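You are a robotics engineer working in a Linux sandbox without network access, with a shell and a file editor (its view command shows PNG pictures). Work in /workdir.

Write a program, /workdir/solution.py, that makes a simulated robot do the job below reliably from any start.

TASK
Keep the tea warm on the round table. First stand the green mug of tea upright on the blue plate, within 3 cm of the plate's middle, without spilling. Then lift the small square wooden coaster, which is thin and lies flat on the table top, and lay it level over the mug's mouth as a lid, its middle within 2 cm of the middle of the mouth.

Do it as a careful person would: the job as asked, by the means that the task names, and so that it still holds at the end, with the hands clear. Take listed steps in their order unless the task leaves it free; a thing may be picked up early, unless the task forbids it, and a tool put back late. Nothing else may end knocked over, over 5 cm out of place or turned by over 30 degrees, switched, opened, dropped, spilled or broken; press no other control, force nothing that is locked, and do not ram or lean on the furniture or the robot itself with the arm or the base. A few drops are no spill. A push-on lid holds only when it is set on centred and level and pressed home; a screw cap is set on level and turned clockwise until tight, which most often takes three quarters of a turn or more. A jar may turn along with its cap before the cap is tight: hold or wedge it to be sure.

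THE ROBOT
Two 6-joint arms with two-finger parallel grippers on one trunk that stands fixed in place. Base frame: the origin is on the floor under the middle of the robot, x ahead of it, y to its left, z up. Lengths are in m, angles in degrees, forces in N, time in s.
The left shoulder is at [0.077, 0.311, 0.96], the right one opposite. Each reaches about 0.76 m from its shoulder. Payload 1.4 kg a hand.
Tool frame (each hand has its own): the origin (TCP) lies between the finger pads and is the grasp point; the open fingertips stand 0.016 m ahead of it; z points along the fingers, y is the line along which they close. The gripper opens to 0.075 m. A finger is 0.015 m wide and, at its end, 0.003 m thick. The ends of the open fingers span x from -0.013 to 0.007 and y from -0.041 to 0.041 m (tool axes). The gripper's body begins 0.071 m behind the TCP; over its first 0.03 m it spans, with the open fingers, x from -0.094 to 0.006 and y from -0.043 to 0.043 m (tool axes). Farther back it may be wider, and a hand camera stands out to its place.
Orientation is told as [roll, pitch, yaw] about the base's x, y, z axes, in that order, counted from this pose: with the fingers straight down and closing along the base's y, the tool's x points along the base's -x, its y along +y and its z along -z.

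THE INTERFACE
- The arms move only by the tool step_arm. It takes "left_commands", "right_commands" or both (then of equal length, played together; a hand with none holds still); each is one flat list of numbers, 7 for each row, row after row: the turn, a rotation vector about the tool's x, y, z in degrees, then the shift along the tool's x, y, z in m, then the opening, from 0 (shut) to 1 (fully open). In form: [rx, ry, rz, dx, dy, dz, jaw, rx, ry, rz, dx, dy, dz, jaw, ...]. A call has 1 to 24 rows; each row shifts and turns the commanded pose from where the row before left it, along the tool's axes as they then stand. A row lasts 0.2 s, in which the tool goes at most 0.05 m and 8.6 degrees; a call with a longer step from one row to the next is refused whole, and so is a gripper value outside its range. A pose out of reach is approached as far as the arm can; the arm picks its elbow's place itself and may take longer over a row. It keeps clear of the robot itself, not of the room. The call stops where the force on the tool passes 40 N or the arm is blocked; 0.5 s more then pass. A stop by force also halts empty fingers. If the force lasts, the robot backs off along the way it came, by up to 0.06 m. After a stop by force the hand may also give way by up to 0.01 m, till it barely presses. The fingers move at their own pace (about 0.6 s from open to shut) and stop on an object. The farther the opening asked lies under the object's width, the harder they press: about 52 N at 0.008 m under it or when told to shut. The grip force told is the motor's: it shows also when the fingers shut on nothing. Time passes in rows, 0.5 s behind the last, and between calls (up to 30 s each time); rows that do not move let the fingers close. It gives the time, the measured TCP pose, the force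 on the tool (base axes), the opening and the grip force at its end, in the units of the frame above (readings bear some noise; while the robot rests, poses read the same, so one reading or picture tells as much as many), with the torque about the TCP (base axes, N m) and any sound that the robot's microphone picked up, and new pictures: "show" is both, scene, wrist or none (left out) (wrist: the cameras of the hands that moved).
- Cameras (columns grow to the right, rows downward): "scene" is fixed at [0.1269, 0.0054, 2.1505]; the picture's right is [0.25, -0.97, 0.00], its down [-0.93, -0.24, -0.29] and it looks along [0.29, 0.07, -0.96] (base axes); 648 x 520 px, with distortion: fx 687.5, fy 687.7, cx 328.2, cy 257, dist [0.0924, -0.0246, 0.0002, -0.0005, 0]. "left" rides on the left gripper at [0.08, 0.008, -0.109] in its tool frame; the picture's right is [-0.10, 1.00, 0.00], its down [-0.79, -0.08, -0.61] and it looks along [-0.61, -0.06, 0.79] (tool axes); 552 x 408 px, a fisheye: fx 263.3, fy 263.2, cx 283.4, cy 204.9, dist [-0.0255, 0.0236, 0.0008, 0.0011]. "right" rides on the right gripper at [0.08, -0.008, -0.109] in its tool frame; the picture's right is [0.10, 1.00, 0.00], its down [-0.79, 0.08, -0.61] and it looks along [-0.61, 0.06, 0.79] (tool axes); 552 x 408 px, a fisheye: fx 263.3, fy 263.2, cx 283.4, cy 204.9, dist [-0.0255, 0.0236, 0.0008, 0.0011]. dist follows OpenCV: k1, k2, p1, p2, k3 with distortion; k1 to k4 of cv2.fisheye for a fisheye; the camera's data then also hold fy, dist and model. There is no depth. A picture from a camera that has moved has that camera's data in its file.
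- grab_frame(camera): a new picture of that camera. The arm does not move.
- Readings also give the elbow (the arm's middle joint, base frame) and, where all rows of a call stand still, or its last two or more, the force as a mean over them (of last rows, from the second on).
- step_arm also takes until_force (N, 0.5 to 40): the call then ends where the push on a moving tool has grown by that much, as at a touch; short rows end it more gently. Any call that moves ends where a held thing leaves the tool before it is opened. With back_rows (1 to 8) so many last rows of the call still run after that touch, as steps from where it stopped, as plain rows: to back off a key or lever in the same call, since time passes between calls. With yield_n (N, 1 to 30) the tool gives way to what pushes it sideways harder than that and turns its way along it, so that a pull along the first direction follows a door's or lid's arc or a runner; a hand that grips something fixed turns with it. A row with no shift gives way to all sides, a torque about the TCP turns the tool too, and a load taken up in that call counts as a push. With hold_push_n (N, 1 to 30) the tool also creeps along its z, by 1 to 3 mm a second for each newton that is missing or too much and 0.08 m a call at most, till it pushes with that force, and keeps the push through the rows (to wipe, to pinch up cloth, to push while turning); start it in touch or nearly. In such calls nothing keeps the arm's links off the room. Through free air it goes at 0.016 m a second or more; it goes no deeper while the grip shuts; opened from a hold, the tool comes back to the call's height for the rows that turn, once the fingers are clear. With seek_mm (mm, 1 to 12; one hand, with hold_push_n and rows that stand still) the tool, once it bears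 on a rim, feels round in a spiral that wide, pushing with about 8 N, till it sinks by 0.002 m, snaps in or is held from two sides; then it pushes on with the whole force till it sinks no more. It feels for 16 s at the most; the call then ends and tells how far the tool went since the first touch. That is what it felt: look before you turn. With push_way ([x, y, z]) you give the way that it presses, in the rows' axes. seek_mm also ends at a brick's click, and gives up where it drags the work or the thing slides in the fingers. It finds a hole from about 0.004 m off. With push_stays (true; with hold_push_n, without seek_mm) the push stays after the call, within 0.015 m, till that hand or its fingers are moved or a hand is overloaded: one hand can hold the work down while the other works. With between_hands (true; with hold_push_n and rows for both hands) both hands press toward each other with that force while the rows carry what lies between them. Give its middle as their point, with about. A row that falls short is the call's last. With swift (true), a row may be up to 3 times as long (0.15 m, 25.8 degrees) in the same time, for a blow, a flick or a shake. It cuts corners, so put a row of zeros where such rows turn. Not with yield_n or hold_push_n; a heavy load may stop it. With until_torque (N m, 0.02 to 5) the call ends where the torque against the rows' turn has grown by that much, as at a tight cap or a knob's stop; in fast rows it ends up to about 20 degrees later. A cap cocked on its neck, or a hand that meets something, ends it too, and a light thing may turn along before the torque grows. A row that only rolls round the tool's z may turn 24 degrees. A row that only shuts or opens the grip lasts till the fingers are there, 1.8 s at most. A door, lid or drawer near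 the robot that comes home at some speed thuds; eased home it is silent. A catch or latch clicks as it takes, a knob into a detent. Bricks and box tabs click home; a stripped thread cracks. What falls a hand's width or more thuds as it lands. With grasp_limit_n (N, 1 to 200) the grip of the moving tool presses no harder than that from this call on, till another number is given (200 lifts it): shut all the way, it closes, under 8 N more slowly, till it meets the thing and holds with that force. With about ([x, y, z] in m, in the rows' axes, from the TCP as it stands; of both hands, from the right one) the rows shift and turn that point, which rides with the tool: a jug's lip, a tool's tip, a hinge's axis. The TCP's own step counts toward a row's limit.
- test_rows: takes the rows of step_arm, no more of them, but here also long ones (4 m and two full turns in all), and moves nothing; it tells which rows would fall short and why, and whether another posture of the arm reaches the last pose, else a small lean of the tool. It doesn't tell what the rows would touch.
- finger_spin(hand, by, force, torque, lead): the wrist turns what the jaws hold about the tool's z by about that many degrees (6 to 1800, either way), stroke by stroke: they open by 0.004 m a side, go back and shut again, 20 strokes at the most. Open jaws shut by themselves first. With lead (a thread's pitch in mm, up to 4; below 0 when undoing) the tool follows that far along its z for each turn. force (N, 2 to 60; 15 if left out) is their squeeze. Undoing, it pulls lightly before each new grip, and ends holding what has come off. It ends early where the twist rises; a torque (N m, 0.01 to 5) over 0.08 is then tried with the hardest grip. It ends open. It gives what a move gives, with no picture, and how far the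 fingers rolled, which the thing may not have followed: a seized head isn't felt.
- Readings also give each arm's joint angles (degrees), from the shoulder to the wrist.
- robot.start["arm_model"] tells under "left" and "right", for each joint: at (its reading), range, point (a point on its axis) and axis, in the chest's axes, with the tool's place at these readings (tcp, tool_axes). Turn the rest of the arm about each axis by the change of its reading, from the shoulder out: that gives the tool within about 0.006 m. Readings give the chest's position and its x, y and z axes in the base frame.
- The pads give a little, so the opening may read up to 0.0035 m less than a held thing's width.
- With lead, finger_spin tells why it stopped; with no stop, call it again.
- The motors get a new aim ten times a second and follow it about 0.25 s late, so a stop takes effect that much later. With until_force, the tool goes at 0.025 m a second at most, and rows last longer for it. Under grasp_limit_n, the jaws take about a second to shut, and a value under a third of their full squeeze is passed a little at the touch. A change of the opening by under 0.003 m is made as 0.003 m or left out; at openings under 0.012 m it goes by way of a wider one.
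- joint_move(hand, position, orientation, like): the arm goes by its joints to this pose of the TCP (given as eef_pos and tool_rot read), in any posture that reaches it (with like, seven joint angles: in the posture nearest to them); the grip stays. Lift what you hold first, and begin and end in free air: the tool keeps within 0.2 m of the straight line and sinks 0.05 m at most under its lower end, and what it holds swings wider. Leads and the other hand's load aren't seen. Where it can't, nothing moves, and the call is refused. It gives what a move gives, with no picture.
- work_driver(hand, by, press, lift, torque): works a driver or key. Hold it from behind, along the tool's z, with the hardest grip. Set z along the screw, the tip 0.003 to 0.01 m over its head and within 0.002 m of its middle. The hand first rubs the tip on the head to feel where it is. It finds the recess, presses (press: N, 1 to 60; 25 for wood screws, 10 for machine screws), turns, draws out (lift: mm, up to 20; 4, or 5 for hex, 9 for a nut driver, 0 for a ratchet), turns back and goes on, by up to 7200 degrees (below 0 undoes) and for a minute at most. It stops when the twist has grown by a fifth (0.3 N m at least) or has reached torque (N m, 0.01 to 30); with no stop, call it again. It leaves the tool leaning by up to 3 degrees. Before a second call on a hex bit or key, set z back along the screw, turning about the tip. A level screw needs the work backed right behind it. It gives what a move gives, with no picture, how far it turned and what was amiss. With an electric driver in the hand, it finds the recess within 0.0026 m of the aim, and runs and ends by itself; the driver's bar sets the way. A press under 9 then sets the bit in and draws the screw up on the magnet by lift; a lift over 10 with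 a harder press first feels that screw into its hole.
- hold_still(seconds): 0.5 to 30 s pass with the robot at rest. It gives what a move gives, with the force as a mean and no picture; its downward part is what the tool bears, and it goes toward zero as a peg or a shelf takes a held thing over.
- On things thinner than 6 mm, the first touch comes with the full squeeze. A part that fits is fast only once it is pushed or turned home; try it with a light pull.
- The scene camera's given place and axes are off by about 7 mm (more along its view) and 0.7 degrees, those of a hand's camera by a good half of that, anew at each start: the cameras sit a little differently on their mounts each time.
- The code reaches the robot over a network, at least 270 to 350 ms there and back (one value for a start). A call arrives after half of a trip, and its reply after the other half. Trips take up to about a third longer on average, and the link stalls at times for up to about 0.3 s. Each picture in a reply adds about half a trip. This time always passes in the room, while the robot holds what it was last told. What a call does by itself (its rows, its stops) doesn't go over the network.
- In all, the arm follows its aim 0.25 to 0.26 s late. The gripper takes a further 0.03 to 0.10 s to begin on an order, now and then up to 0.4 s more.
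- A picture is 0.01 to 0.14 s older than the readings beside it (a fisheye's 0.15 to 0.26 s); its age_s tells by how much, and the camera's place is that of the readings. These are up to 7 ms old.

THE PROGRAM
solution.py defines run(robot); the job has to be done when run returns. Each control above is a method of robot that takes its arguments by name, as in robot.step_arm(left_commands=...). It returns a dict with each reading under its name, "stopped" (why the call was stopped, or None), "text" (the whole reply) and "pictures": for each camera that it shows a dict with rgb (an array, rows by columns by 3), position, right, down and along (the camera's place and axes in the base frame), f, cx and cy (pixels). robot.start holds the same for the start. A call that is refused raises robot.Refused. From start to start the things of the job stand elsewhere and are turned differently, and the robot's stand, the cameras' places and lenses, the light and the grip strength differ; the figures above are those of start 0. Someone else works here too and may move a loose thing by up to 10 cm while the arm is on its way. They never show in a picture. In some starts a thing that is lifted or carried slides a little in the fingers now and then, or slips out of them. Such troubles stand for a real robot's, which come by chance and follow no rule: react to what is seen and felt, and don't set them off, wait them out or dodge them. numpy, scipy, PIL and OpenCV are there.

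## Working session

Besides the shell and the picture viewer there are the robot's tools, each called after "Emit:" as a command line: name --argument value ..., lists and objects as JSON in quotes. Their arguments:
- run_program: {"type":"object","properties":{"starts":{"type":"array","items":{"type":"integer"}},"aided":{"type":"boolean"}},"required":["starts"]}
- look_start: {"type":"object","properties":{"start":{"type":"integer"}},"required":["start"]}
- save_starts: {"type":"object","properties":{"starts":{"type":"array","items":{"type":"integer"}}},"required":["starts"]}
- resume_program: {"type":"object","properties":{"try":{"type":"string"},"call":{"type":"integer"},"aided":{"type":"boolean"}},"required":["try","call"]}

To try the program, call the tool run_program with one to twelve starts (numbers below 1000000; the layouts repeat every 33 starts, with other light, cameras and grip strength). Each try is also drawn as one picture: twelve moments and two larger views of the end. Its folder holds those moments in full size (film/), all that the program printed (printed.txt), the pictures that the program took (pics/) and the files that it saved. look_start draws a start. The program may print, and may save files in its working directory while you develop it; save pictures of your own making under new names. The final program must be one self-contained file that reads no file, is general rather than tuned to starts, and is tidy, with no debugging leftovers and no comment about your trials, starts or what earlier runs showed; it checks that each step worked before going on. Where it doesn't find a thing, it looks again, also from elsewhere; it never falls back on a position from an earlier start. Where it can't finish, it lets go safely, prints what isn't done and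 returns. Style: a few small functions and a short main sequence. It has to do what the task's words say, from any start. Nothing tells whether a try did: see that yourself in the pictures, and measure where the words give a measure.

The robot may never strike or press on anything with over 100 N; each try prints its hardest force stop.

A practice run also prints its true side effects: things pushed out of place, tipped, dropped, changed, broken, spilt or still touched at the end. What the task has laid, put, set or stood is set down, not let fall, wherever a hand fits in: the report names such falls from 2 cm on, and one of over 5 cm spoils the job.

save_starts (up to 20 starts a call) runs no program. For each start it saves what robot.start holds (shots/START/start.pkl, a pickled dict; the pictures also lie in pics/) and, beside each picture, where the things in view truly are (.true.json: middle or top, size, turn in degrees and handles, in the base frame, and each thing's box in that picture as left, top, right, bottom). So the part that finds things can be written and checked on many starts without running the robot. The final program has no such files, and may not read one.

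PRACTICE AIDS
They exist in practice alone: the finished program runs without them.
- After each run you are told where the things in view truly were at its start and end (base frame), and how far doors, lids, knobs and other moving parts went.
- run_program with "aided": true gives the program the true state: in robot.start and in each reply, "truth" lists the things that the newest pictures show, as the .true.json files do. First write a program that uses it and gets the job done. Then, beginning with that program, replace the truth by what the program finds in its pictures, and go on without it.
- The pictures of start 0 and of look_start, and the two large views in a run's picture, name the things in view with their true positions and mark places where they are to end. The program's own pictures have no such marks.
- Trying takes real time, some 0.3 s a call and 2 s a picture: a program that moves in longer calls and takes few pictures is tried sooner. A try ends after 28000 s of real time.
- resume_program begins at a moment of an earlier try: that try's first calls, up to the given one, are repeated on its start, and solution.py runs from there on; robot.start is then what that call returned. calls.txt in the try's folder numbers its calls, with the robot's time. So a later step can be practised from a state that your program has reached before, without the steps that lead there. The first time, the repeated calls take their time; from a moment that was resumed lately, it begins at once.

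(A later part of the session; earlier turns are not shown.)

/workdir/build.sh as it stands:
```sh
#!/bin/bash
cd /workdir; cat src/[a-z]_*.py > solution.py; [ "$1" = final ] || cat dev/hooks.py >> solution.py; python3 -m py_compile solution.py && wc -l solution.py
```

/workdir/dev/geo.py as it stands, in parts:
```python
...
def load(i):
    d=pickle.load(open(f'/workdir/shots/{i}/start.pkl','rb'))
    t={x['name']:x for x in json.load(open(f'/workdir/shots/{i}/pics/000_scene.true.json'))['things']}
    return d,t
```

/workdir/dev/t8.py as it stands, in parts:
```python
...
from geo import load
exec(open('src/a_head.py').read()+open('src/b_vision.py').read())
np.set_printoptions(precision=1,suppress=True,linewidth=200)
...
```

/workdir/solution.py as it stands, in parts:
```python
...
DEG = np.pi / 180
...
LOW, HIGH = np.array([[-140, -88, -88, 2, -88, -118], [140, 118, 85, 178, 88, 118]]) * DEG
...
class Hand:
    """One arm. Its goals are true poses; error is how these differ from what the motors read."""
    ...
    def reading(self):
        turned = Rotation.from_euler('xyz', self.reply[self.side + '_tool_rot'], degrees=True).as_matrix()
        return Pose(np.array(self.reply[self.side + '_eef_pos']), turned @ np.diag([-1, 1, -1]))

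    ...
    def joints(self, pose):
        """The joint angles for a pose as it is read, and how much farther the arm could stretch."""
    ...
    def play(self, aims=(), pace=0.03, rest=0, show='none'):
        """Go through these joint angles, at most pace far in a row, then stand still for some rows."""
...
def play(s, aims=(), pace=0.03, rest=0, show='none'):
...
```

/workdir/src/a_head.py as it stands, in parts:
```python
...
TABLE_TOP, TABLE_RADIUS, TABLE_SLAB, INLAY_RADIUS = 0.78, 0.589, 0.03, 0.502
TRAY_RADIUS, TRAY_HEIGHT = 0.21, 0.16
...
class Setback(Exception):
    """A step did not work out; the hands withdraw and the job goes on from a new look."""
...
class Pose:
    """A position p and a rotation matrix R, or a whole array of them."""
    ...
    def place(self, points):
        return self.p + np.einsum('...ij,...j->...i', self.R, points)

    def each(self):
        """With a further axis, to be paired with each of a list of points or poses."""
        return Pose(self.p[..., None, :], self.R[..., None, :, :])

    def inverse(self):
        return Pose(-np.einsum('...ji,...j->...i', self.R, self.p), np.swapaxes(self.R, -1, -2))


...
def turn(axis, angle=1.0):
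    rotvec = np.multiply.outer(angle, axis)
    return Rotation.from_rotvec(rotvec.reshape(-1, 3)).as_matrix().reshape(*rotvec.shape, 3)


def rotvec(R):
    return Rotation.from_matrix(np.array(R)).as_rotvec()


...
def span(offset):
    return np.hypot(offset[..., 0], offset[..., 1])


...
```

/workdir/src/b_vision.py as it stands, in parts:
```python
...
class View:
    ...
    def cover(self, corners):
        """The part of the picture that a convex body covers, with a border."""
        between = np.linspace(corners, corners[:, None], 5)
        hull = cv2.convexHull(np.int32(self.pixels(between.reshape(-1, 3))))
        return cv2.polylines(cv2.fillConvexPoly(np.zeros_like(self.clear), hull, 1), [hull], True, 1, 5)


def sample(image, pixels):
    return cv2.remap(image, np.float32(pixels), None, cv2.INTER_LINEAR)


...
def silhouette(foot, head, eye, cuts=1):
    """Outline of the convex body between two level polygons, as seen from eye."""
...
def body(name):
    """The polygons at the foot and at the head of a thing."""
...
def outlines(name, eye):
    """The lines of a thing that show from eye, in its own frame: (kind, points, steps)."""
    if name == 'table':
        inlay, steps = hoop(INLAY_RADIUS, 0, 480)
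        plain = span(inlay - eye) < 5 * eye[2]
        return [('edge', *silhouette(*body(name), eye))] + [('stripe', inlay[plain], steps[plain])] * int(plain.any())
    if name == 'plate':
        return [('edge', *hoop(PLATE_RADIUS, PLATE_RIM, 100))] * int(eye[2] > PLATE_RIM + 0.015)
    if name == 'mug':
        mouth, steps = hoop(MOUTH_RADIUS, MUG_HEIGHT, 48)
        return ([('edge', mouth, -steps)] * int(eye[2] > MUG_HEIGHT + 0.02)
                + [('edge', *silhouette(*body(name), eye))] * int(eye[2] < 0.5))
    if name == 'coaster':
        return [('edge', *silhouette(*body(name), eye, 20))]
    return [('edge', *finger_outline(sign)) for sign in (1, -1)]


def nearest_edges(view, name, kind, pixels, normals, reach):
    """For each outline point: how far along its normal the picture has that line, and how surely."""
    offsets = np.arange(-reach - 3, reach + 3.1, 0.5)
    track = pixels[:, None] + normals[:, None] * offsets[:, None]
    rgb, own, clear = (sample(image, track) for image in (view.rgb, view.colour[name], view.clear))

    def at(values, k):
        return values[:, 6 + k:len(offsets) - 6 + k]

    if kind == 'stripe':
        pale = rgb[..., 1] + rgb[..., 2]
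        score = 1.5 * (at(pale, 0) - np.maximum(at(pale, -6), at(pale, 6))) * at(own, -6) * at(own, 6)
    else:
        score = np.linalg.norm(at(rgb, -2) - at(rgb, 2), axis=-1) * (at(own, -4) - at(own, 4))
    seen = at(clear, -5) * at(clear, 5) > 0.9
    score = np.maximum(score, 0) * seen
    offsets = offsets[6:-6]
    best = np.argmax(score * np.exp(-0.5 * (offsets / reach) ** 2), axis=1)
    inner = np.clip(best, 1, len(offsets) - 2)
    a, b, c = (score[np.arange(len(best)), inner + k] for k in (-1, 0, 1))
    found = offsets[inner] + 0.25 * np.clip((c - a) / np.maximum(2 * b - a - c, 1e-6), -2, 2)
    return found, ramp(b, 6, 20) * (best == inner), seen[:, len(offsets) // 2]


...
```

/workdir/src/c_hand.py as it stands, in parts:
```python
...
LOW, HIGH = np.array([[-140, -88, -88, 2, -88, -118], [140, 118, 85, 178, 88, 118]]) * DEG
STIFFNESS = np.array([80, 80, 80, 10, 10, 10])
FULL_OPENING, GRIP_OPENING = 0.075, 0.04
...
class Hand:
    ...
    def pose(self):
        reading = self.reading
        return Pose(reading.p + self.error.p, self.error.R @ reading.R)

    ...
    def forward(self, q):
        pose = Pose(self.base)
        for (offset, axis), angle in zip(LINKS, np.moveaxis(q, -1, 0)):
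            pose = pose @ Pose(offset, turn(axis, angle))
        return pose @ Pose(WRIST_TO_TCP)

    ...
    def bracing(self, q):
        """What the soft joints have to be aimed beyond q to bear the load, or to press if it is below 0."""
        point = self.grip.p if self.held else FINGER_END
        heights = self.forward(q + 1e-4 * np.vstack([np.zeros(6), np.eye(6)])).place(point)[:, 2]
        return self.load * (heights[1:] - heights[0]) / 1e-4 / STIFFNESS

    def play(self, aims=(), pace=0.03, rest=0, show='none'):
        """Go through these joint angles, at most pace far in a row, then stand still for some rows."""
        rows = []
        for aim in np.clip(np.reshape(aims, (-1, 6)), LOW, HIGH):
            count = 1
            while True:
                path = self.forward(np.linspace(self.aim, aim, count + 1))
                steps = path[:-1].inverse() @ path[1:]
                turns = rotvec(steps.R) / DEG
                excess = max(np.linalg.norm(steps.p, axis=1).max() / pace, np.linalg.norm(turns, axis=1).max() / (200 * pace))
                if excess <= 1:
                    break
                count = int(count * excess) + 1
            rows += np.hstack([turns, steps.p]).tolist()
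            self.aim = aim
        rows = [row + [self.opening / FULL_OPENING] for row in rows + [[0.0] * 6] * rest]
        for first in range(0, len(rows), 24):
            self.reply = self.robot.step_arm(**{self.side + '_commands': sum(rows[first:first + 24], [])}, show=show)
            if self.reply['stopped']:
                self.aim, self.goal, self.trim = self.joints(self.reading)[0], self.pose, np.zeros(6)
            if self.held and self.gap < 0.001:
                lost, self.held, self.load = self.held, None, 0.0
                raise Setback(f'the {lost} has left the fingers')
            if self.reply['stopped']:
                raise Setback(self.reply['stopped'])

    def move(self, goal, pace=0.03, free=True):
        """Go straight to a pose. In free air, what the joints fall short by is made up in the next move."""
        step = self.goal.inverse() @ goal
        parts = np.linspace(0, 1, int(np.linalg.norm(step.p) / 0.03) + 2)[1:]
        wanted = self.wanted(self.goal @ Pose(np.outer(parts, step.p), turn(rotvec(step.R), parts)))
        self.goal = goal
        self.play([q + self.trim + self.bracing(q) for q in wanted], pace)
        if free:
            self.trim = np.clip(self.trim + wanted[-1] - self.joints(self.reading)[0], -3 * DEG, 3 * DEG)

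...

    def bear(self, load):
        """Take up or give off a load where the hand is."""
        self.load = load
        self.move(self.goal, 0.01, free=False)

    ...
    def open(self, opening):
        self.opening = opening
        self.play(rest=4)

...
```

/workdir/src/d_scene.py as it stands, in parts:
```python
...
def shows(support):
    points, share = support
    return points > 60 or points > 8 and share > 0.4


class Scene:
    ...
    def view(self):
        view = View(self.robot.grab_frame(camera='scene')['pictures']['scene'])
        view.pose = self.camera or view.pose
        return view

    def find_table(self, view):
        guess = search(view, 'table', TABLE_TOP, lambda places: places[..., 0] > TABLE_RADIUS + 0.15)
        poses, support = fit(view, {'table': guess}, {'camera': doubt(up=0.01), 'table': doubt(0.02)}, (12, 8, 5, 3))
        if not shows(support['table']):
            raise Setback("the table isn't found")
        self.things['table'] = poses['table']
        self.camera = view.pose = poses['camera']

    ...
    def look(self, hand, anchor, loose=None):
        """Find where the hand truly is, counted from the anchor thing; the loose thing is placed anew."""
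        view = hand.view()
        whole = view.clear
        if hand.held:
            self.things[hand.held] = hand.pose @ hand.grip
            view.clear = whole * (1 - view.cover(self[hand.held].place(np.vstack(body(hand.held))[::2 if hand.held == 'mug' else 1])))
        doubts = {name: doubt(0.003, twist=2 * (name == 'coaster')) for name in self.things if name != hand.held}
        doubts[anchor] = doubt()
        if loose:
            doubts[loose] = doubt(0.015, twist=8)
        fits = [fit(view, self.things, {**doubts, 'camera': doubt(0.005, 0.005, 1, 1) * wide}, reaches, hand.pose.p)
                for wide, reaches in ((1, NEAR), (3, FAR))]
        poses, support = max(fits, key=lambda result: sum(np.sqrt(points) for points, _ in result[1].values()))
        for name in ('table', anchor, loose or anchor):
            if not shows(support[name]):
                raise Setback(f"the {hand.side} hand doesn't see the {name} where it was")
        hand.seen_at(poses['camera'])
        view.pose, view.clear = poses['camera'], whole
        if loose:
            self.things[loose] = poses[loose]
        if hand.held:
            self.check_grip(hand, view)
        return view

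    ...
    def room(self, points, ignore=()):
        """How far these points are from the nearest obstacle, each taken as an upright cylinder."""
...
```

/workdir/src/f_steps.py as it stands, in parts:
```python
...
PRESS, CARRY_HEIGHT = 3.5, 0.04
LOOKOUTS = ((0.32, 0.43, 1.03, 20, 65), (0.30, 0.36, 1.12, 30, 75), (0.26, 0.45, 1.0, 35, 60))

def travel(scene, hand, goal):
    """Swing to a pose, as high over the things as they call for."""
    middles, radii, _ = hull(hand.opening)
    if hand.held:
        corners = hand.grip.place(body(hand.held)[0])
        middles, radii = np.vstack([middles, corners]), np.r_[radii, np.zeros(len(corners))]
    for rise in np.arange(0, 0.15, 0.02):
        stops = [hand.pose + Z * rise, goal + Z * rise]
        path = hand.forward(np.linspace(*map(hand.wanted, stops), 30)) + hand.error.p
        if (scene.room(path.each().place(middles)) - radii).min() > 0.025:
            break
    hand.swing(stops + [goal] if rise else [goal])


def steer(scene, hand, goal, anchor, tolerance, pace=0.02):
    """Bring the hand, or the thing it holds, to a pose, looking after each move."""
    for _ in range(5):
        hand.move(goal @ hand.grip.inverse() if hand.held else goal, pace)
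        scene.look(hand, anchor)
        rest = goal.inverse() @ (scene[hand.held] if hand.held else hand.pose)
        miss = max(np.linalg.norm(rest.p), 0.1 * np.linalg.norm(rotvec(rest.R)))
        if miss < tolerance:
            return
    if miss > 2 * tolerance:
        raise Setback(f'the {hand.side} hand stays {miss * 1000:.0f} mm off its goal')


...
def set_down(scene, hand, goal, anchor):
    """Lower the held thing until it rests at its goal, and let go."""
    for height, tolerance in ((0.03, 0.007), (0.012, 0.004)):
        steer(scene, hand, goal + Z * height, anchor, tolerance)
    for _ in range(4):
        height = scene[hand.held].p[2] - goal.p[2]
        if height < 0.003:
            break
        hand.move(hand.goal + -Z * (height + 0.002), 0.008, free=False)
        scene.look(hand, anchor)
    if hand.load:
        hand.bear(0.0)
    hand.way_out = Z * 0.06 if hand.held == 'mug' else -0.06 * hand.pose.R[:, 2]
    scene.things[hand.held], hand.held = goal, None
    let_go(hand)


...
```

View /workdir/dev/a.png

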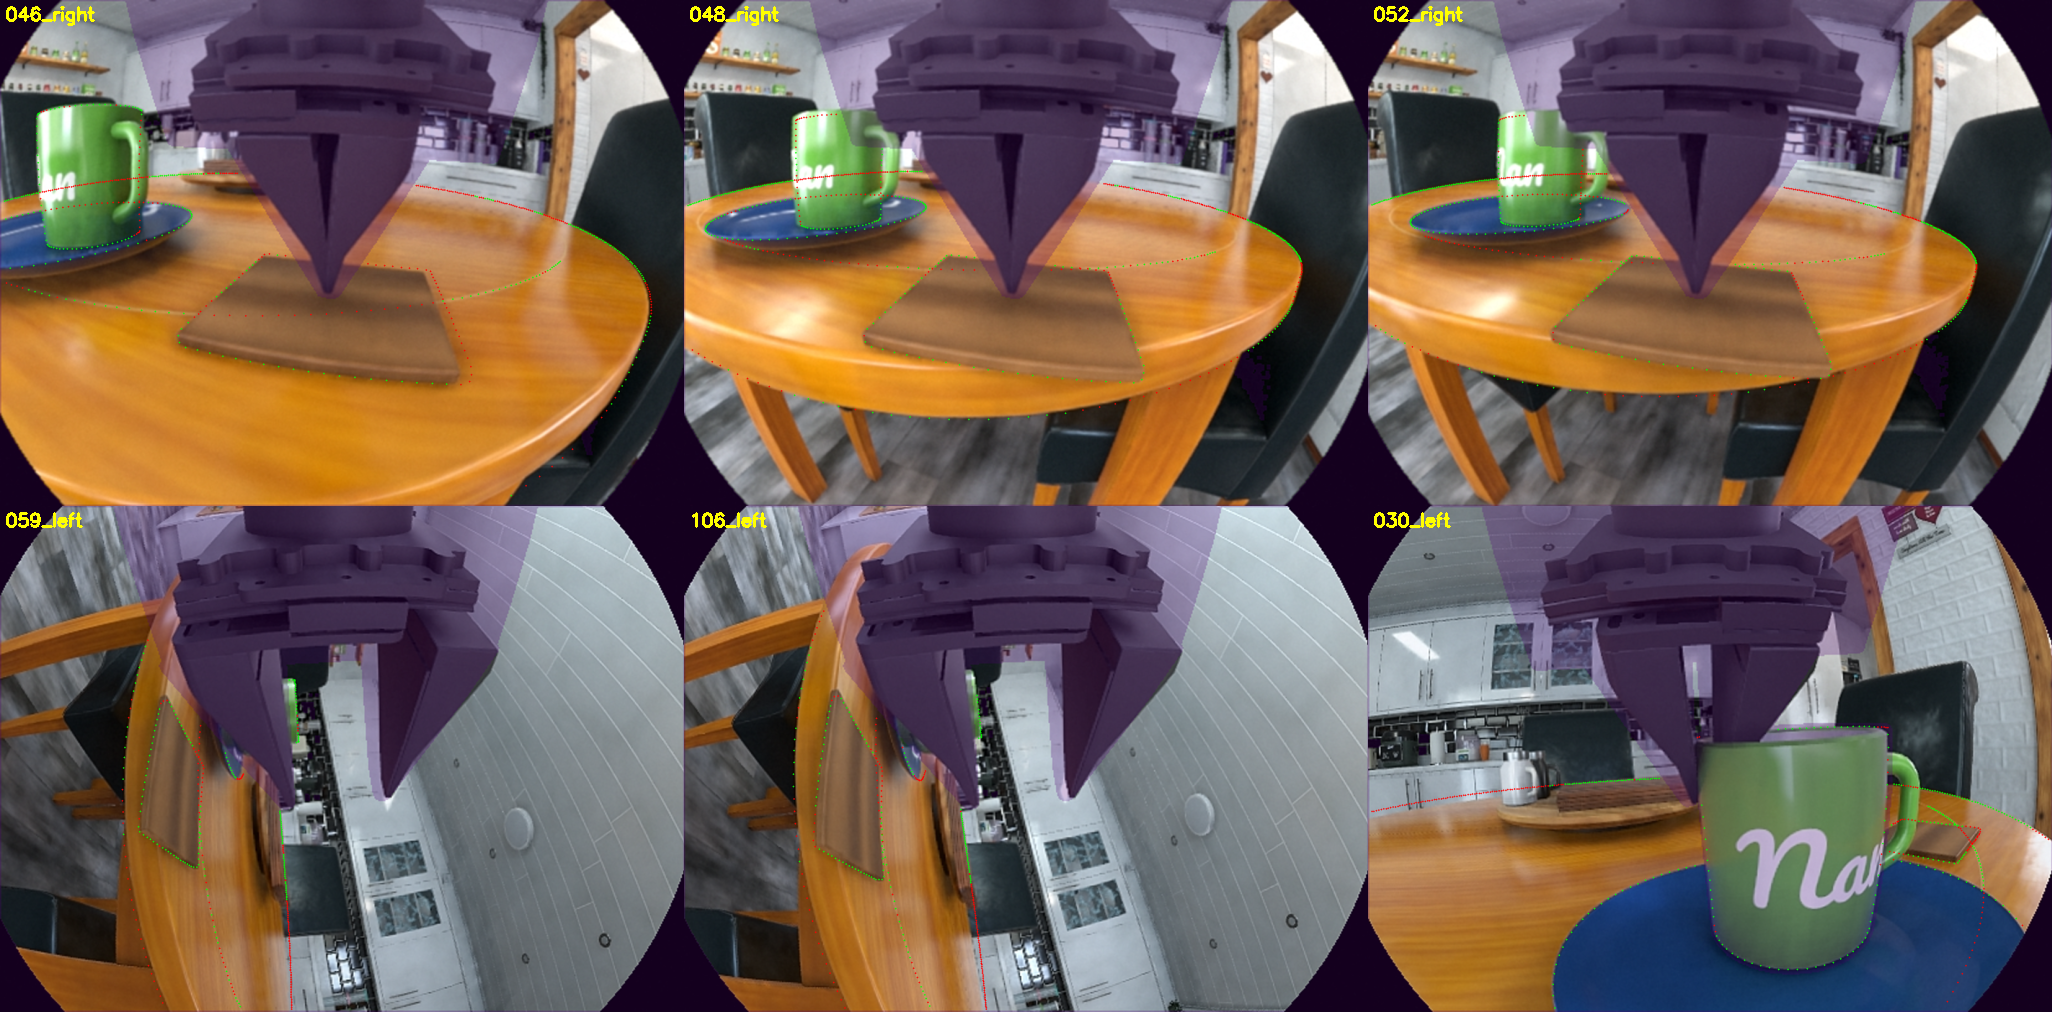

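View /workdir/runs/006_start2/film.png

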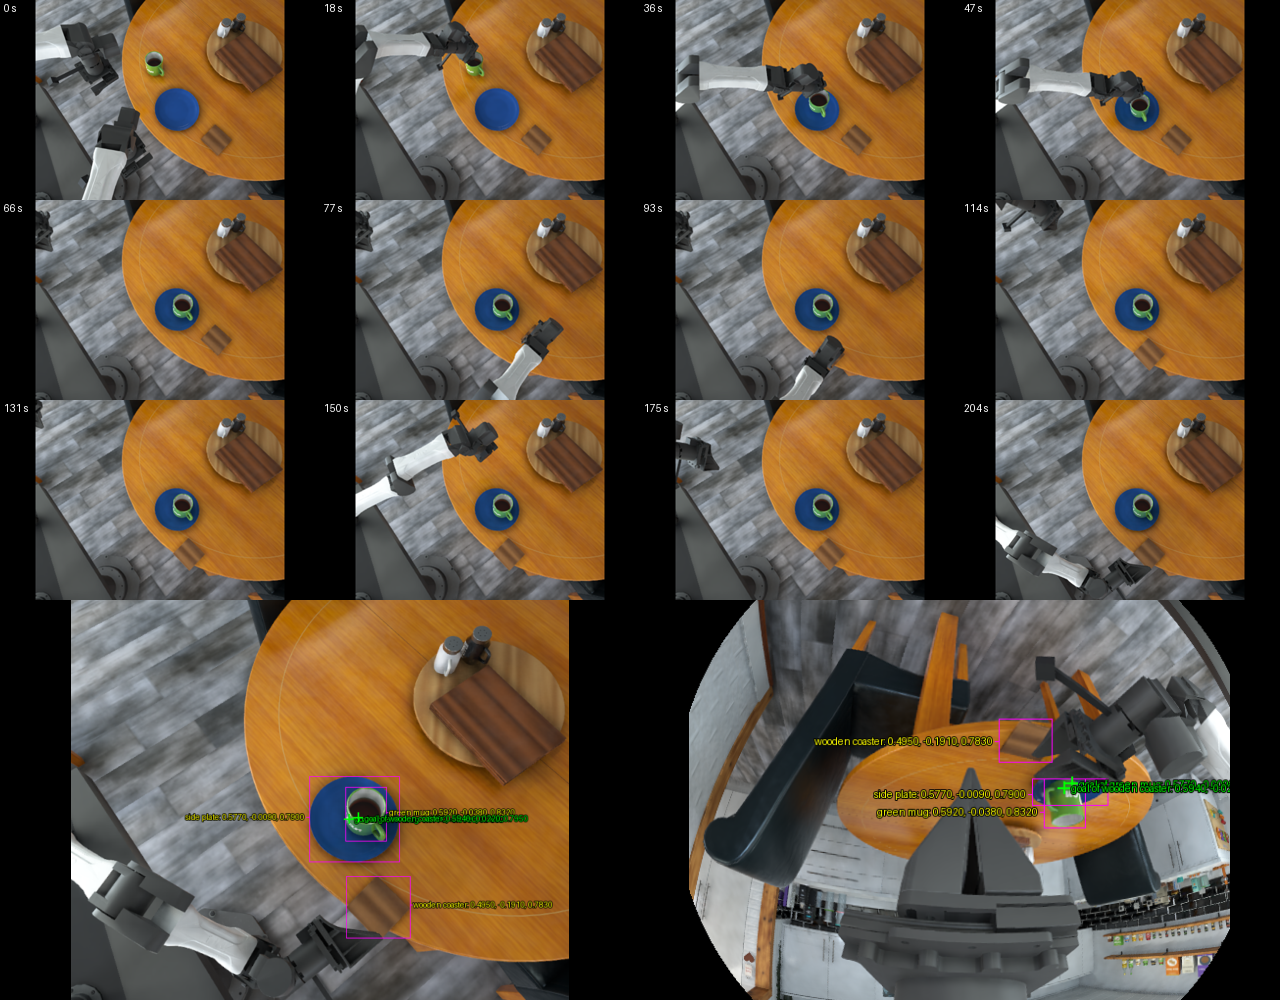

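```bash
cd /workdir && cat src/[a-c]_*.py > solution.py && cat >> solution.py <<'E'
np.set_printoptions(precision=1,suppress=True,linewidth=200)
def run(robot):
    h=Hand(robot,'left')
    def show(t):
        print(t,h.reply['stopped'],{k:v for k,v in h.reply.items() if k not in('text','pictures') and not k.startswith(('left','right','chest'))},[l for l in h.reply['text'].split('\n') if not l.startswith(('time','left_','right_','chest'))], h.reading.p*1000, h.joints(h.reading)[0]/DEG, h.aim/DEG)
    HIGH[3]=200*DEG
    q=h.aim.copy(); q1=q.copy(); q1[3]=186*DEG; q2=q.copy(); q2[3]=150*DEG
    h.play([q1,q2]); show('limit')
    h.play(rest=3); show('rest')
    h.aim=h.joints(h.reading)[0]; h.play([q2]); show('back')
    q3=q2.copy(); q3[0]=-115*DEG; q3[3]=160*DEG
    h.play([q3]); show('self')
    h.play(rest=3); show('rest')
    h.aim=h.joints(h.reading)[0]; h.play([q2]); show('back')
E
```

```text
(no output)
```

Emit:
run_program --starts '[2]' --aided true

```text
start 2: the program ran to its end; ended at 11 s after 6 calls; force stops 0; side effects: none; picture: runs/007_start2/film.png
truly, at the start (base frame, m): green mug middle [0.625, 0.204, 0.826], turned -90.0 degrees; waffle plate top [0.577, -0.009, 0.786], turned 129.0 degrees; wooden coaster middle [0.627, -0.217, 0.783], turned 97.0 degrees; side plate middle [0.577, -0.009, 0.79], turned 129.0 degrees
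truly, at the end (base frame, m): green mug middle [0.625, 0.204, 0.826], turned -90.0 degrees; waffle plate top [0.577, -0.009, 0.786], turned 129.0 degrees; wooden coaster middle [0.627, -0.217, 0.783], turned 97.0 degrees; side plate middle [0.577, -0.009, 0.79], turned 129.0 degrees
w a turn about the tool's z of: [140.0, -100.0]"] [400.4 194.9 983.8] [-15.2  12.   -0.  151.2  -0.2 -15.4] [-15.2  12.   -0.3 150.   -0.2 -15.3]
self None {'stopped': None, 'time': 6.8, 'truth': [{'name': 'green mug', 'centre': [0.625, 0.204, 0.826], 'size': [0.116, 0.08, 0.092], 'yaw': -90.0, 'tilt': 0, 'foot_top_z': [0.78, 0.872]}, {'name': 'waffle plate', 'top': [0.577, -0.009, 0.786], 'size': [0.117, 0.117], 'yaw': 129.0}, {'name': 'wooden coaster', 'centre': [0.627, -0.217, 0.783], 'size': [0.095, 0.095, 0.006], 'yaw': 97.0, 'tilt': 0, 'foot_top_z': [0.78, 0.785]}, {'name': 'side plate', 'centre': [0.577, -0.009, 0.79], 'size': [0.2, 0.197, 0.02], 'yaw': 129.0, 'tilt': 0, 'foot_top_z': [0.78, 0.8]}]} ['left hand out of reach, approached as far as the arm can: row 6 (row 6: the arm would meet the other arm; short by 0.018 m and 3.0 degrees)', "left joints allow a turn about the tool's z of: [0.0, -100.0]"] [321.2  67.4 980.3] [-39.5  12.1   0.5 152.2  -0.4 -15.9] [-115.    12.    -0.3  160.    -0.2  -15.3]
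rest None {'stopped': None, 'time': 8.3, 'truth': [{'name': 'green mug', 'centre': [0.625, 0.204, 0.826], 'size': [0.116, 0.08, 0.092], 'yaw': -90.0, 'tilt': 0, 'foot_top_z': [0.78, 0.872]}, {'name': 'waffle plate', 'top': [0.577, -0.009, 0.786], 'size': [0.117, 0.117], 'yaw': 129.0}, {'name': 'wooden coaster', 'centre': [0.627, -0.217, 0.783], 'size': [0.095, 0.095, 0.006], 'yaw': 97.0, 'tilt': 0, 'foot_top_z': [0.78, 0.785]}, {'name': 'side plate', 'centre': [0.577, -0.009, 0.79], 'size': [0.2, 0.197, 0.02], 'yaw': 129.0, 'tilt': 0, 'foot_top_z': [0.78, 0.8]}]} ["left joints allow a turn about the tool's z of: [0.0, -100.0]"] [321.1  67.4 980.3] [-39.6  12.1   0.5 152.2  -0.4 -15.8] [-115.    12.    -0.3  160.    -0.2  -15.3]
back None {'stopped': None, 'time': 10.3, 'truth': [{'name': 'green mug', 'centre': [0.625, 0.204, 0.826], 'size': [0.116, 0.08, 0.092], 'yaw': -90.0, 'tilt': 0, 'foot_top_z': [0.78, 0.872]}, {'name': 'waffle plate', 'top': [0.577, -0.009, 0.786], 'size': [0.117, 0.117], 'yaw': 129.0}, {'name': 'wooden coaster', 'centre': [0.627, -0.217, 0.783], 'size': [0.095, 0.095, 0.006], 'yaw': 97.0, 'tilt': 0, 'foot_top_z': [0.78, 0.785]}, {'name': 'side plate', 'centre': [0.577, -0.009, 0.79], 'size': [0.2, 0.197, 0.02], 'yaw': 129.0, 'tilt': 0, 'foot_top_z': [0.78, 0.8]}]} ["left joints allow a turn about the tool's z of: [140.0, -100.0]"] [400.7 192.6 987.4] [-15.7  11.7  -0.5 151.3  -0.  -15.1] [-15.2  12.   -0.3 150.   -0.2 -15.3]
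```

```bash
cd /workdir && sed -e "s/'truth': \[.*\]}\]}//" runs/007_start2/printed.txt | cut -c1-400
```

```text
limit None {'stopped': None, 'time': 1.3,  ['left hand out of reach, approached as far as the arm can: row 3 (row 3: joint 4 at its end (1 is at the shoulder); short by 0.014 m and 4.0 degrees)', "left joints allow a turn about the tool's z of: [110.0, -80.0]"] [295.6 222.7 996.5] [-15.3  11.9  -0.2 177.2  -0.3 -15.4] [-15.2  12.   -0.3 150.   -0.2 -15.3]
rest None {'stopped': None, 'time': 2.8,  ["left joints allow a turn about the tool's z of: [110.0, -80.0]"] [295.6 222.7 996.5] [-15.3  12.   -0.3 177.2  -0.3 -15.4] [-15.2  12.   -0.3 150.   -0.2 -15.3]
back None {'stopped': None, 'time': 4.7,  ["left joints allow a turn about the tool's z of: [140.0, -100.0]"] [400.4 194.9 983.8] [-15.2  12.   -0.  151.2  -0.2 -15.4] [-15.2  12.   -0.3 150.   -0.2 -15.3]
self None {'stopped': None, 'time': 6.8,  ['left hand out of reach, approached as far as the arm can: row 6 (row 6: the arm would meet the other arm; short by 0.018 m and 3.0 degrees)', "left joints allow a turn about the tool's z of: [0.0, -100.0]"] [321.2  67.4 980.3] [-39.5  12.1   0.5 152.2  -0.4 -15.9] [-115.    12.    -0.3  160.    -0.2  -15.3]
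rest None {'stopped': None, 'time': 8.3,  ["left joints allow a turn about the tool's z of: [0.0, -100.0]"] [321.1  67.4 980.3] [-39.6  12.1   0.5 152.2  -0.4 -15.8] [-115.    12.    -0.3  160.    -0.2  -15.3]
back None {'stopped': None, 'time': 10.3,  ["left joints allow a turn about the tool's z of: [140.0, -100.0]"] [400.7 192.6 987.4] [-15.7  11.7  -0.5 151.3  -0.  -15.1] [-15.2  12.   -0.3 150.   -0.2 -15.3]
```

```bash
cd /workdir && python3 - <<'E'
import pickle,numpy as np
np.set_printoptions(precision=1,suppress=True,linewidth=200,floatmode='fixed',sign=' ')
for m in pickle.load(open('/workdir/runs/006_start2/moves.pkl','rb')):
    if m['n']<=61 and len(m['aims']): print('%3d %-9s %s'%(m['n'],m['who'][:9],m['side'][0]),'dcmd',np.degrees(m['a1']-m['a0']),'dmeas',np.degrees(m['m1']-m['m0']),'err',np.degrees(m['m1']-m['a1']+m['brace']))
E
```

```text
  1 travel    l dcmd [ 46.4 -15.9   7.1  -6.9 -19.0  63.7] dmeas [ 46.3 -15.6   7.1  -6.6 -18.5  63.4] err [-0.2  0.3  0.0  0.3  0.5 -0.3]
  2 travel    r dcmd [-74.1 -18.2   9.9  -7.7  19.4 -91.1] dmeas [-74.1 -17.4   9.3  -7.5  19.1 -91.0] err [ 0.0  0.8 -0.6  0.3 -0.3  0.1]
  4 travel    l dcmd [-36.7  33.7 -17.6 -46.8  19.6 -48.8] dmeas [-36.6  32.4 -16.6 -46.8  18.8 -48.5] err [-0.0 -1.0  1.0  0.2 -0.3 -0.1]
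  6 steer     l dcmd [  0.6   4.2   7.5 -14.9  -0.3  -0.7] dmeas [  0.5   4.6   7.0 -14.6  -0.2  -0.2] err [-0.1 -0.6  0.5  0.6 -0.2  0.4]
  8 steer     l dcmd [ 0.4  4.1  4.8 -9.5 -0.1 -0.4] dmeas [ 0.4  4.2  3.5 -9.3 -0.0 -0.5] err [-0.2 -0.5 -0.8  0.8 -0.0  0.2]
 10 steer     l dcmd [ 0.1 -0.1  0.9  0.3 -0.6  0.7] dmeas [ 0.1  0.0  0.8 -0.1 -0.3  0.3] err [-0.2 -0.3 -1.0  0.4  0.3 -0.2]
 13 pinch     l dcmd [-0.1 -0.2 -0.6  0.1  0.3 -0.1] dmeas [-0.0 -0.1  0.1 -0.1  0.1 -0.0] err [-0.0 -0.1  0.1 -0.1  0.1 -0.0]
 14 bear      l dcmd [-0.0 -1.4 -1.0 -3.3 -0.5 -0.6] dmeas [ 0.0 -0.0 -0.2  0.1 -0.1 -0.1] err [-0.0 -0.2 -0.2 -0.5  0.0 -0.2]
 15 steer     l dcmd [-0.1 -3.6 -4.3  8.1 -0.2  0.3] dmeas [-0.1 -2.1 -3.5  7.5 -0.1  0.4] err [ 0.0  1.3  0.6 -1.1  0.2 -0.0]
 17 steer     l dcmd [ 0.0  0.4 -3.6  2.2  0.3  0.1] dmeas [-0.0  0.0 -3.2  2.0  0.0  0.0] err [-0.1  0.9  0.9 -1.1 -0.0 -0.2]
 19 steer     l dcmd [-24.9   7.3 -11.1   3.6   8.9  -5.5] dmeas [-24.7   6.0 -11.9   4.8   8.7  -5.2] err [ 0.2 -0.5  0.0 -0.0  0.0  0.1]
 21 steer     l dcmd [-0.4  1.0  2.2 -2.8 -1.2 -2.3] dmeas [-0.3  0.9  1.9 -2.5 -0.6 -2.1] err [ 0.1 -0.5 -0.3  0.3  0.5  0.2]
 23 steer     l dcmd [-0.0  1.1  2.9 -4.1 -0.6 -0.4] dmeas [-0.0  1.2  3.0 -4.1 -0.5 -0.3] err [ 0.1 -0.4 -0.1  0.2  0.5  0.3]
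 25 set_down  l dcmd [-0.1  0.6  1.6 -2.6  0.2 -0.1] dmeas [-0.0  0.6  1.1 -2.7  0.1 -0.3] err [ 0.1 -0.5 -0.6  0.1  0.5  0.0]
 27 set_down  l dcmd [ 0.1  0.8 -0.0 -0.5 -0.2  0.0] dmeas [ 0.1  0.3  0.1 -1.1 -0.2  0.1] err [ 0.1 -1.1 -0.4 -0.6  0.4  0.1]
 29 set_down  l dcmd [-0.4 -0.4  2.8 -3.1  1.0 -0.1] dmeas [-0.2  0.1  1.2 -3.6  0.3 -0.1] err [ 0.4 -0.6 -2.1 -1.1 -0.2  0.1]
 31 set_down  l dcmd [-0.2  0.2  1.3 -1.6  0.5 -0.2] dmeas [-0.3 -0.2  1.8 -3.6  0.7 -0.2] err [ 0.3 -1.1 -1.5 -3.1 -0.0  0.0]
 33 bear      l dcmd [-0.1  1.1  1.9  3.0  0.6  0.4] dmeas [-0.1 -0.2  0.9 -0.9  0.4 -0.2] err [ 0.3 -0.8 -1.4 -2.8  0.0  0.2]
 34 let_go    l dcmd [ 0.3 -0.8 -1.4 -2.8  0.0  0.2] dmeas [ 0.1 -0.2  0.2 -0.3  0.3  0.2] err [ 0.1 -0.2  0.2 -0.3  0.3  0.2]
 36 let_go    l dcmd [-0.0 -4.3 -6.8 11.1  0.0 -0.0] dmeas [-0.1 -3.0 -6.5 11.5  0.0  0.1] err [ 0.0  1.1  0.6 -0.5  0.1  0.1]
 37 travel    l dcmd [ 66.8 -48.3  22.4  65.7 -33.0  59.5] dmeas [ 66.8 -49.1  21.5  66.6 -32.8  59.3] err [ 0.0  0.3 -0.3  0.5  0.3 -0.1]
 39 travel    r dcmd [ 38.5  55.7 -41.0 -33.4 -17.6  46.2] dmeas [ 38.3  54.1 -39.7 -33.5 -17.3  45.8] err [-0.1 -0.8  0.8  0.2  0.1 -0.3]
 41 steer     r dcmd [  1.2  -1.3  14.7 -15.8  -0.1   0.4] dmeas [  1.0  -0.1  12.8 -15.4  -0.1   0.3] err [-0.3  0.3 -1.0  0.5  0.1 -0.4]
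 43 slide_coa r dcmd [ 0.4  1.9  2.7 -4.5 -0.1  0.3] dmeas [ 0.3  1.0  3.5 -5.0 -0.2  0.3] err [-0.3 -0.6 -0.3 -0.0  0.1 -0.4]
 44 bear      r dcmd [-0.0  1.4  0.9  2.3 -0.0 -0.0] dmeas [-0.0  0.5  0.1  0.5 -0.0  0.2] err [-0.3 -0.1 -0.2  0.1  0.1 -0.2]
 45 slide_coa r dcmd [  2.1 -12.1  22.1 -10.2  -1.2   1.7] dmeas [  2.0 -11.2  21.6 -11.6  -1.3   1.5] err [-0.4  0.6 -0.8 -1.3  0.0 -0.4]
 47 slide_coa r dcmd [  2.3 -10.7  18.0  -7.2  -0.9   1.5] dmeas [  2.5 -10.3  18.3  -7.8  -1.2   1.8] err [-0.2  0.8 -0.5 -2.0 -0.3 -0.1]
 49 slide_coa r dcmd [ 2.4 -1.3  3.1 -2.1 -2.1  3.3] dmeas [ 1.8 -1.4  2.5 -1.4 -2.4  2.6] err [-0.9  0.7 -1.1 -1.4 -0.6 -0.9]
 51 slide_coa r dcmd [ 1.2 -1.6  2.6 -1.1 -0.6  1.2] dmeas [ 1.6 -1.7  2.9 -1.6 -1.1  1.4] err [-0.4  0.5 -0.8 -1.9 -1.0 -0.6]
 53 let_go    r dcmd [-0.4 -0.5 -1.4 -3.9 -1.1 -0.6] dmeas [-0.1 -0.1 -0.1 -0.0 -0.3  0.0] err [-0.1 -0.1 -0.1 -0.0 -0.3  0.0]
 54 let_go    r dcmd [ 0.0 -7.9 -4.9 12.8 -0.0 -0.0] dmeas [ 0.1 -7.0 -5.0 13.1  0.0  0.1] err [-0.1  0.8 -0.1  0.3 -0.2  0.1]
 55 travel    r dcmd [-45.8 -28.8 -12.8  61.8  25.2 -51.3] dmeas [-45.2 -29.2 -12.8  62.0  24.7 -50.7] err [ 0.6  0.3 -0.1  0.5 -0.8  0.7]
 58 travel    l dcmd [-107.4   80.5  -23.1 -142.2   95.0 -132.4] dmeas [-107.4   79.2  -22.3 -141.9   94.3 -132.0] err [ 0.1 -1.1  0.5  0.7 -0.5  0.2]
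 61 travel    l dcmd [107.4 -80.5  23.1 142.2 -95.0 132.4] dmeas [106.7 -78.6  20.7 142.4 -93.8 131.4] err [-0.6  0.8 -1.9  1.0  0.7 -0.7]
```

```bash
cd /workdir && python3 - <<'E'
import re
def sub(f,a,b):
    s=open(f).read(); assert s.count(a)==1,(f,a,s.count(a)); open(f,'w').write(s.replace(a,b))
f='src/c_hand.py'
sub(f,"STIFFNESS = np.array([80, 80, 80, 10, 10, 10])","STIFFNESS, FRICTION = np.array([80, 80, 80, 10, 10, 10]), np.array([0.15, 0.6, 0.65, 0.4, 0.25, 0.2]) * DEG")
sub(f,"np.reshape(aims, (-1, 6)), LOW, HIGH)","np.reshape(aims, (-1, 6)), LOW + 2 * DEG, HIGH - 2 * DEG)")
sub(f,"""            if self.reply['stopped']:
                self.aim,""","""            halt = self.reply['stopped'] or 'out of reach' in self.reply['text'] and 'a pose is out of reach'
            if halt:
                self.aim,""")
sub(f,"""            if self.reply['stopped']:
                raise Setback(self.reply['stopped'])""","""            if halt:
                raise Setback(halt)""")
s=open(f).read(); a=s.index("    def move(self"); b=s.index("    def bear(")
s=s[:a]+'''    def drive(self, goals, pace):
        """Go through poses, aiming the soft joints beyond them by what friction and load will take."""
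        wanted = self.wanted(goals)
        sense = np.clip(np.diff(wanted, axis=0, prepend=self.joints(self.reading)[0][None]) / (0.3 * DEG), -1, 1)
        self.goal = goals[-1]
        self.play(wanted + sense * FRICTION + self.trim + [self.bracing(q) for q in wanted], pace)
        return wanted[-1] - self.joints(self.reading)[0]

    def move(self, goal, pace=0.03, free=True):
        """Go straight to a pose. In free air, what the joints fall short by is made up in the next move."""
        step = self.goal.inverse() @ goal
        parts = np.linspace(0, 1, int(np.linalg.norm(step.p) / 0.03) + 2)[1:]
        short = self.drive(self.goal @ Pose(np.outer(parts, step.p), turn(rotvec(step.R), parts)), pace)
        self.trim = np.clip(self.trim + 0.6 * short * free, -3 * DEG, 3 * DEG)

'''+s[b:]
open(f,'w').write(s)
f='src/f_steps.py'
s=open(f).read(); a=s.index("    for rise in"); b=s.index("def steer(")
s=s[:a]+'''    ends = Pose(np.array([hand.pose.p, goal.p, goal.p]), np.array([hand.pose.R, goal.R, goal.R]))
    for height in np.arange(TABLE_TOP, TABLE_TOP + 0.26, 0.02):
        stops = ends + np.outer(np.maximum(height - ends.p[:, 2], 0) * [1, 1, 0], Z)
        path = hand.forward(np.linspace(*hand.wanted(stops[:2]), 30)) + hand.error.p
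        if (scene.room(path.each().place(middles)) - radii).min() > 0.03:
            break
    hand.trim = np.zeros(6)
    hand.drive(stops, 0.04)


'''+s[b:]
a=s.index("    for _ in range(4):\n        height"); b=s.index("    hand.way_out = Z * 0.06 if")
s=s[:a]+'''    hand.move(hand.pose + Z * (goal.p[2] - scene[hand.held].p[2] - (0 if hand.load else 0.004)), 0.006, free=False)
    if hand.load:
        hand.bear(0.0)
    scene.look(hand, anchor)
'''+s[b:]
s=s.replace("(0.32, 0.43, 1.03, 20, 65)","(0.33, 0.43, 1.03, 20, 58)")
open(f,'w').write(s)
f='src/d_scene.py'
sub(f,"return points > 60 or points > 8 and share > 0.4","return points > 8 and share > 0.4")
sub(f,"""        for name in ('table', anchor, loose or anchor):
            if not shows(support[name]):""","""        for name in ('table', anchor, loose or anchor):
            if not (support[name][0] > 15 if name == 'table' else shows(support[name])):""")
sub(f,"""        whole = view.clear
        if hand.held:
            self.things[hand.held] = hand.pose @ hand.grip
            view.clear = whole * (1 - view.cover(self[hand.held].place(np.vstack(body(hand.held))[::2 if hand.held == 'mug' else 1])))
""","""        if hand.held == 'coaster':
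            view.clear *= 1 - view.cover((hand.pose @ hand.grip).place(np.vstack(body('coaster'))))
""")
sub(f,"view.pose, view.clear = poses['camera'], whole","view.pose = poses['camera']")
f='src/b_vision.py'
sub(f,"""        return [('edge', *silhouette(*body(name), eye))] + [('stripe', inlay[plain], steps[plain])] * int(plain.any())
""","""        edge, along = silhouette(*body(name), eye)
        rays = np.linspace(eye, edge, 20)
        free = ((span(rays) > TRAY_RADIUS) | (rays[..., 2] > TRAY_HEIGHT)).all(0)
        return [('edge', edge[free], along[free])] + [('stripe', inlay[plain], steps[plain])] * int(plain.any())
""")
sub(f,"""    rgb, own, clear = (sample(image, track) for image in (view.rgb, view.colour[name], view.clear))
""","""    rgb, own, clear, mug = (sample(image, track) for image in (view.rgb, view.colour[name], view.clear, view.colour['mug']))
    clear *= (mug < 0.5) | (name == 'mug')
""")
E
./build.sh
```

```text
993 solution.py
```

Emit:
run_program --starts '[2]' --aided true

```text
start 2: the program ran to its end; ended at 153 s after 75 calls; force stops 0; side effects: coaster was dragged, not carried; picture: runs/008_start2/film.png
truly, at the start (base frame, m): green mug middle [0.625, 0.204, 0.826], turned -90.0 degrees; waffle plate top [0.577, -0.009, 0.786], turned 129.0 degrees; wooden coaster middle [0.627, -0.217, 0.783], turned 97.0 degrees; side plate middle [0.577, -0.009, 0.79], turned 129.0 degrees
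truly, at the end (base frame, m): green mug middle [0.578, -0.028, 0.832], turned -104.0 degrees; waffle plate top [0.577, -0.009, 0.786], turned 129.0 degrees; wooden coaster middle [0.494, -0.19, 0.783], turned 97.0 degrees; side plate middle [0.577, -0.009, 0.79], turned 129.0 degrees
truly, parts that move: bamboo turntable turns from 0 (shut) to 360 (open) degrees: 0 at the start, 0 to 0 on the way, 0 at the end
F [-0.9, -1.1, 0.0] gap 0.0396 trim [0. 0. 0. 0. 0. 0.] 
Setback: a pose is out of reach
 59 t115 l withdraw/travel/drive [ 331  434 1029] miss [ 1  4 -1] F [1.6, 0.9, 0.5] gap 0.0396 trim [0. 0. 0. 0. 0. 0.] 
SURVEY {'table': ([1018, 16, 780], 0), 'plate': ([583, -19, 780], 0), 'mug': ([587, -21, 786], -105), 'coaster': ([500, -199, 780], 6)} inset 28 p88/1.00 m33/0.96 c45/0.76
TRUTH {'green mug': ([0.578, -0.028, 0.832], -104.0, 0), 'waffle plate': ([0.577, -0.009, 0.786], 129.0, None), 'wooden coaster': ([0.494, -0.19, 0.783], 97.0, 0)}
 62 t124 l take_coaster/travel/drive [ 420 -239  884] miss [3 1 1] F [-2.7, 6.7, 4.6] gap 0.0396 trim [0. 0. 0. 0. 0. 0.] 
   look 063_left coaster err [ 15  -6 -18] [ 5.1  0.7 -0.5] chg [0 1 0] miss [3 1 1] [ 0.1  0.2 -0.1] t52/0.51 p0/0.42 m3/0.19 c65/0.91|t52/0.51 p0/0.11 m3/0.19 c65/0.91  
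 64 t127 l steer/move/drive [ 418 -239  832] miss [ 1  1 -1] F [-0.8, 0.7, 1.1] gap 0.0396 trim [0. 0. 0. 0. 0. 0.] 
   look 065_left coaster err [ 15  -6 -18] [ 5.1  0.7 -0.5] chg [0 0 0] miss [ 2  1 -1] [ 0.1  0.2 -0.1] t6/0.13 p8/1.11 m16/0.44 c26/0.83|t5/0.12 p8/0.87 m23/0.63 c26/0.84  
Setback: the left hand doesn't see the table where it was
 66 t130 l withdraw/let_go/relax [ 419 -236  829] miss [ 1  3 -3] F [1.4, -4.3, -3.7] gap 0.0396 trim [0. 0. 0. 0. 0. 0.] 
 67 t132 l withdraw/let_go/open [ 419 -236  828] miss [ 1  3 -4] F [0.2, -2.5, -1.6] gap 0.0396 trim [0. 0. 0. 0. 0. 0.] 
 68 t133 l let_go/move/drive [ 418 -235  825] miss [0 0 0] F [0.8, -1.5, -1.2] gap 0.0396 trim [0. 0. 0. 0. 0. 0.] 
Setback: a pose is out of reach
 70 t141 l withdraw/travel/drive [ 327  433 1027] miss [-3  3 -3] F [0.3, -2.0, -1.9] gap 0.0396 trim [0. 0. 0. 0. 0. 0.] 
SURVEY {'table': ([1018, 16, 780], 0), 'plate': ([583, -19, 780], 0), 'mug': ([587, -21, 786], -105), 'coaster': ([500, -199, 780], 6)} inset 28 p88/1.00 m32/0.96 c45/0.76
TRUTH {'green mug': ([0.578, -0.028, 0.832], -104.0, 0), 'waffle plate': ([0.577, -0.009, 0.786], 129.0, None), 'wooden coaster': ([0.494, -0.19, 0.783], 97.0, 0)}
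 73 t150 l take_coaster/travel/drive [ 412 -241  892] miss [-5 -1  9] F [-2.9, 7.5, 3.1] gap 0.0396 trim [0. 0. 0. 0. 0. 0.] 
   look 074_left coaster err [ 15  -4 -17] [ 4.4  0.7 -1.3] chg [0 3 1] miss [-5  2 10] [-1.1 -0.2 -0.6] t50/0.47 p5/0.95 m17/0.93 c67/0.95|t55/0.51 p5/0.96 m19/1.00 c66/0.94  
 75 t153 l steer/move/drive [ 414 -241  866] miss [0 0 0] F [-1.4, 3.8, 2.4] gap 0.0396 trim [0. 0. 0. 0. 0. 0.] 
Setback: a pose is out of reach
cpu 6 s
```

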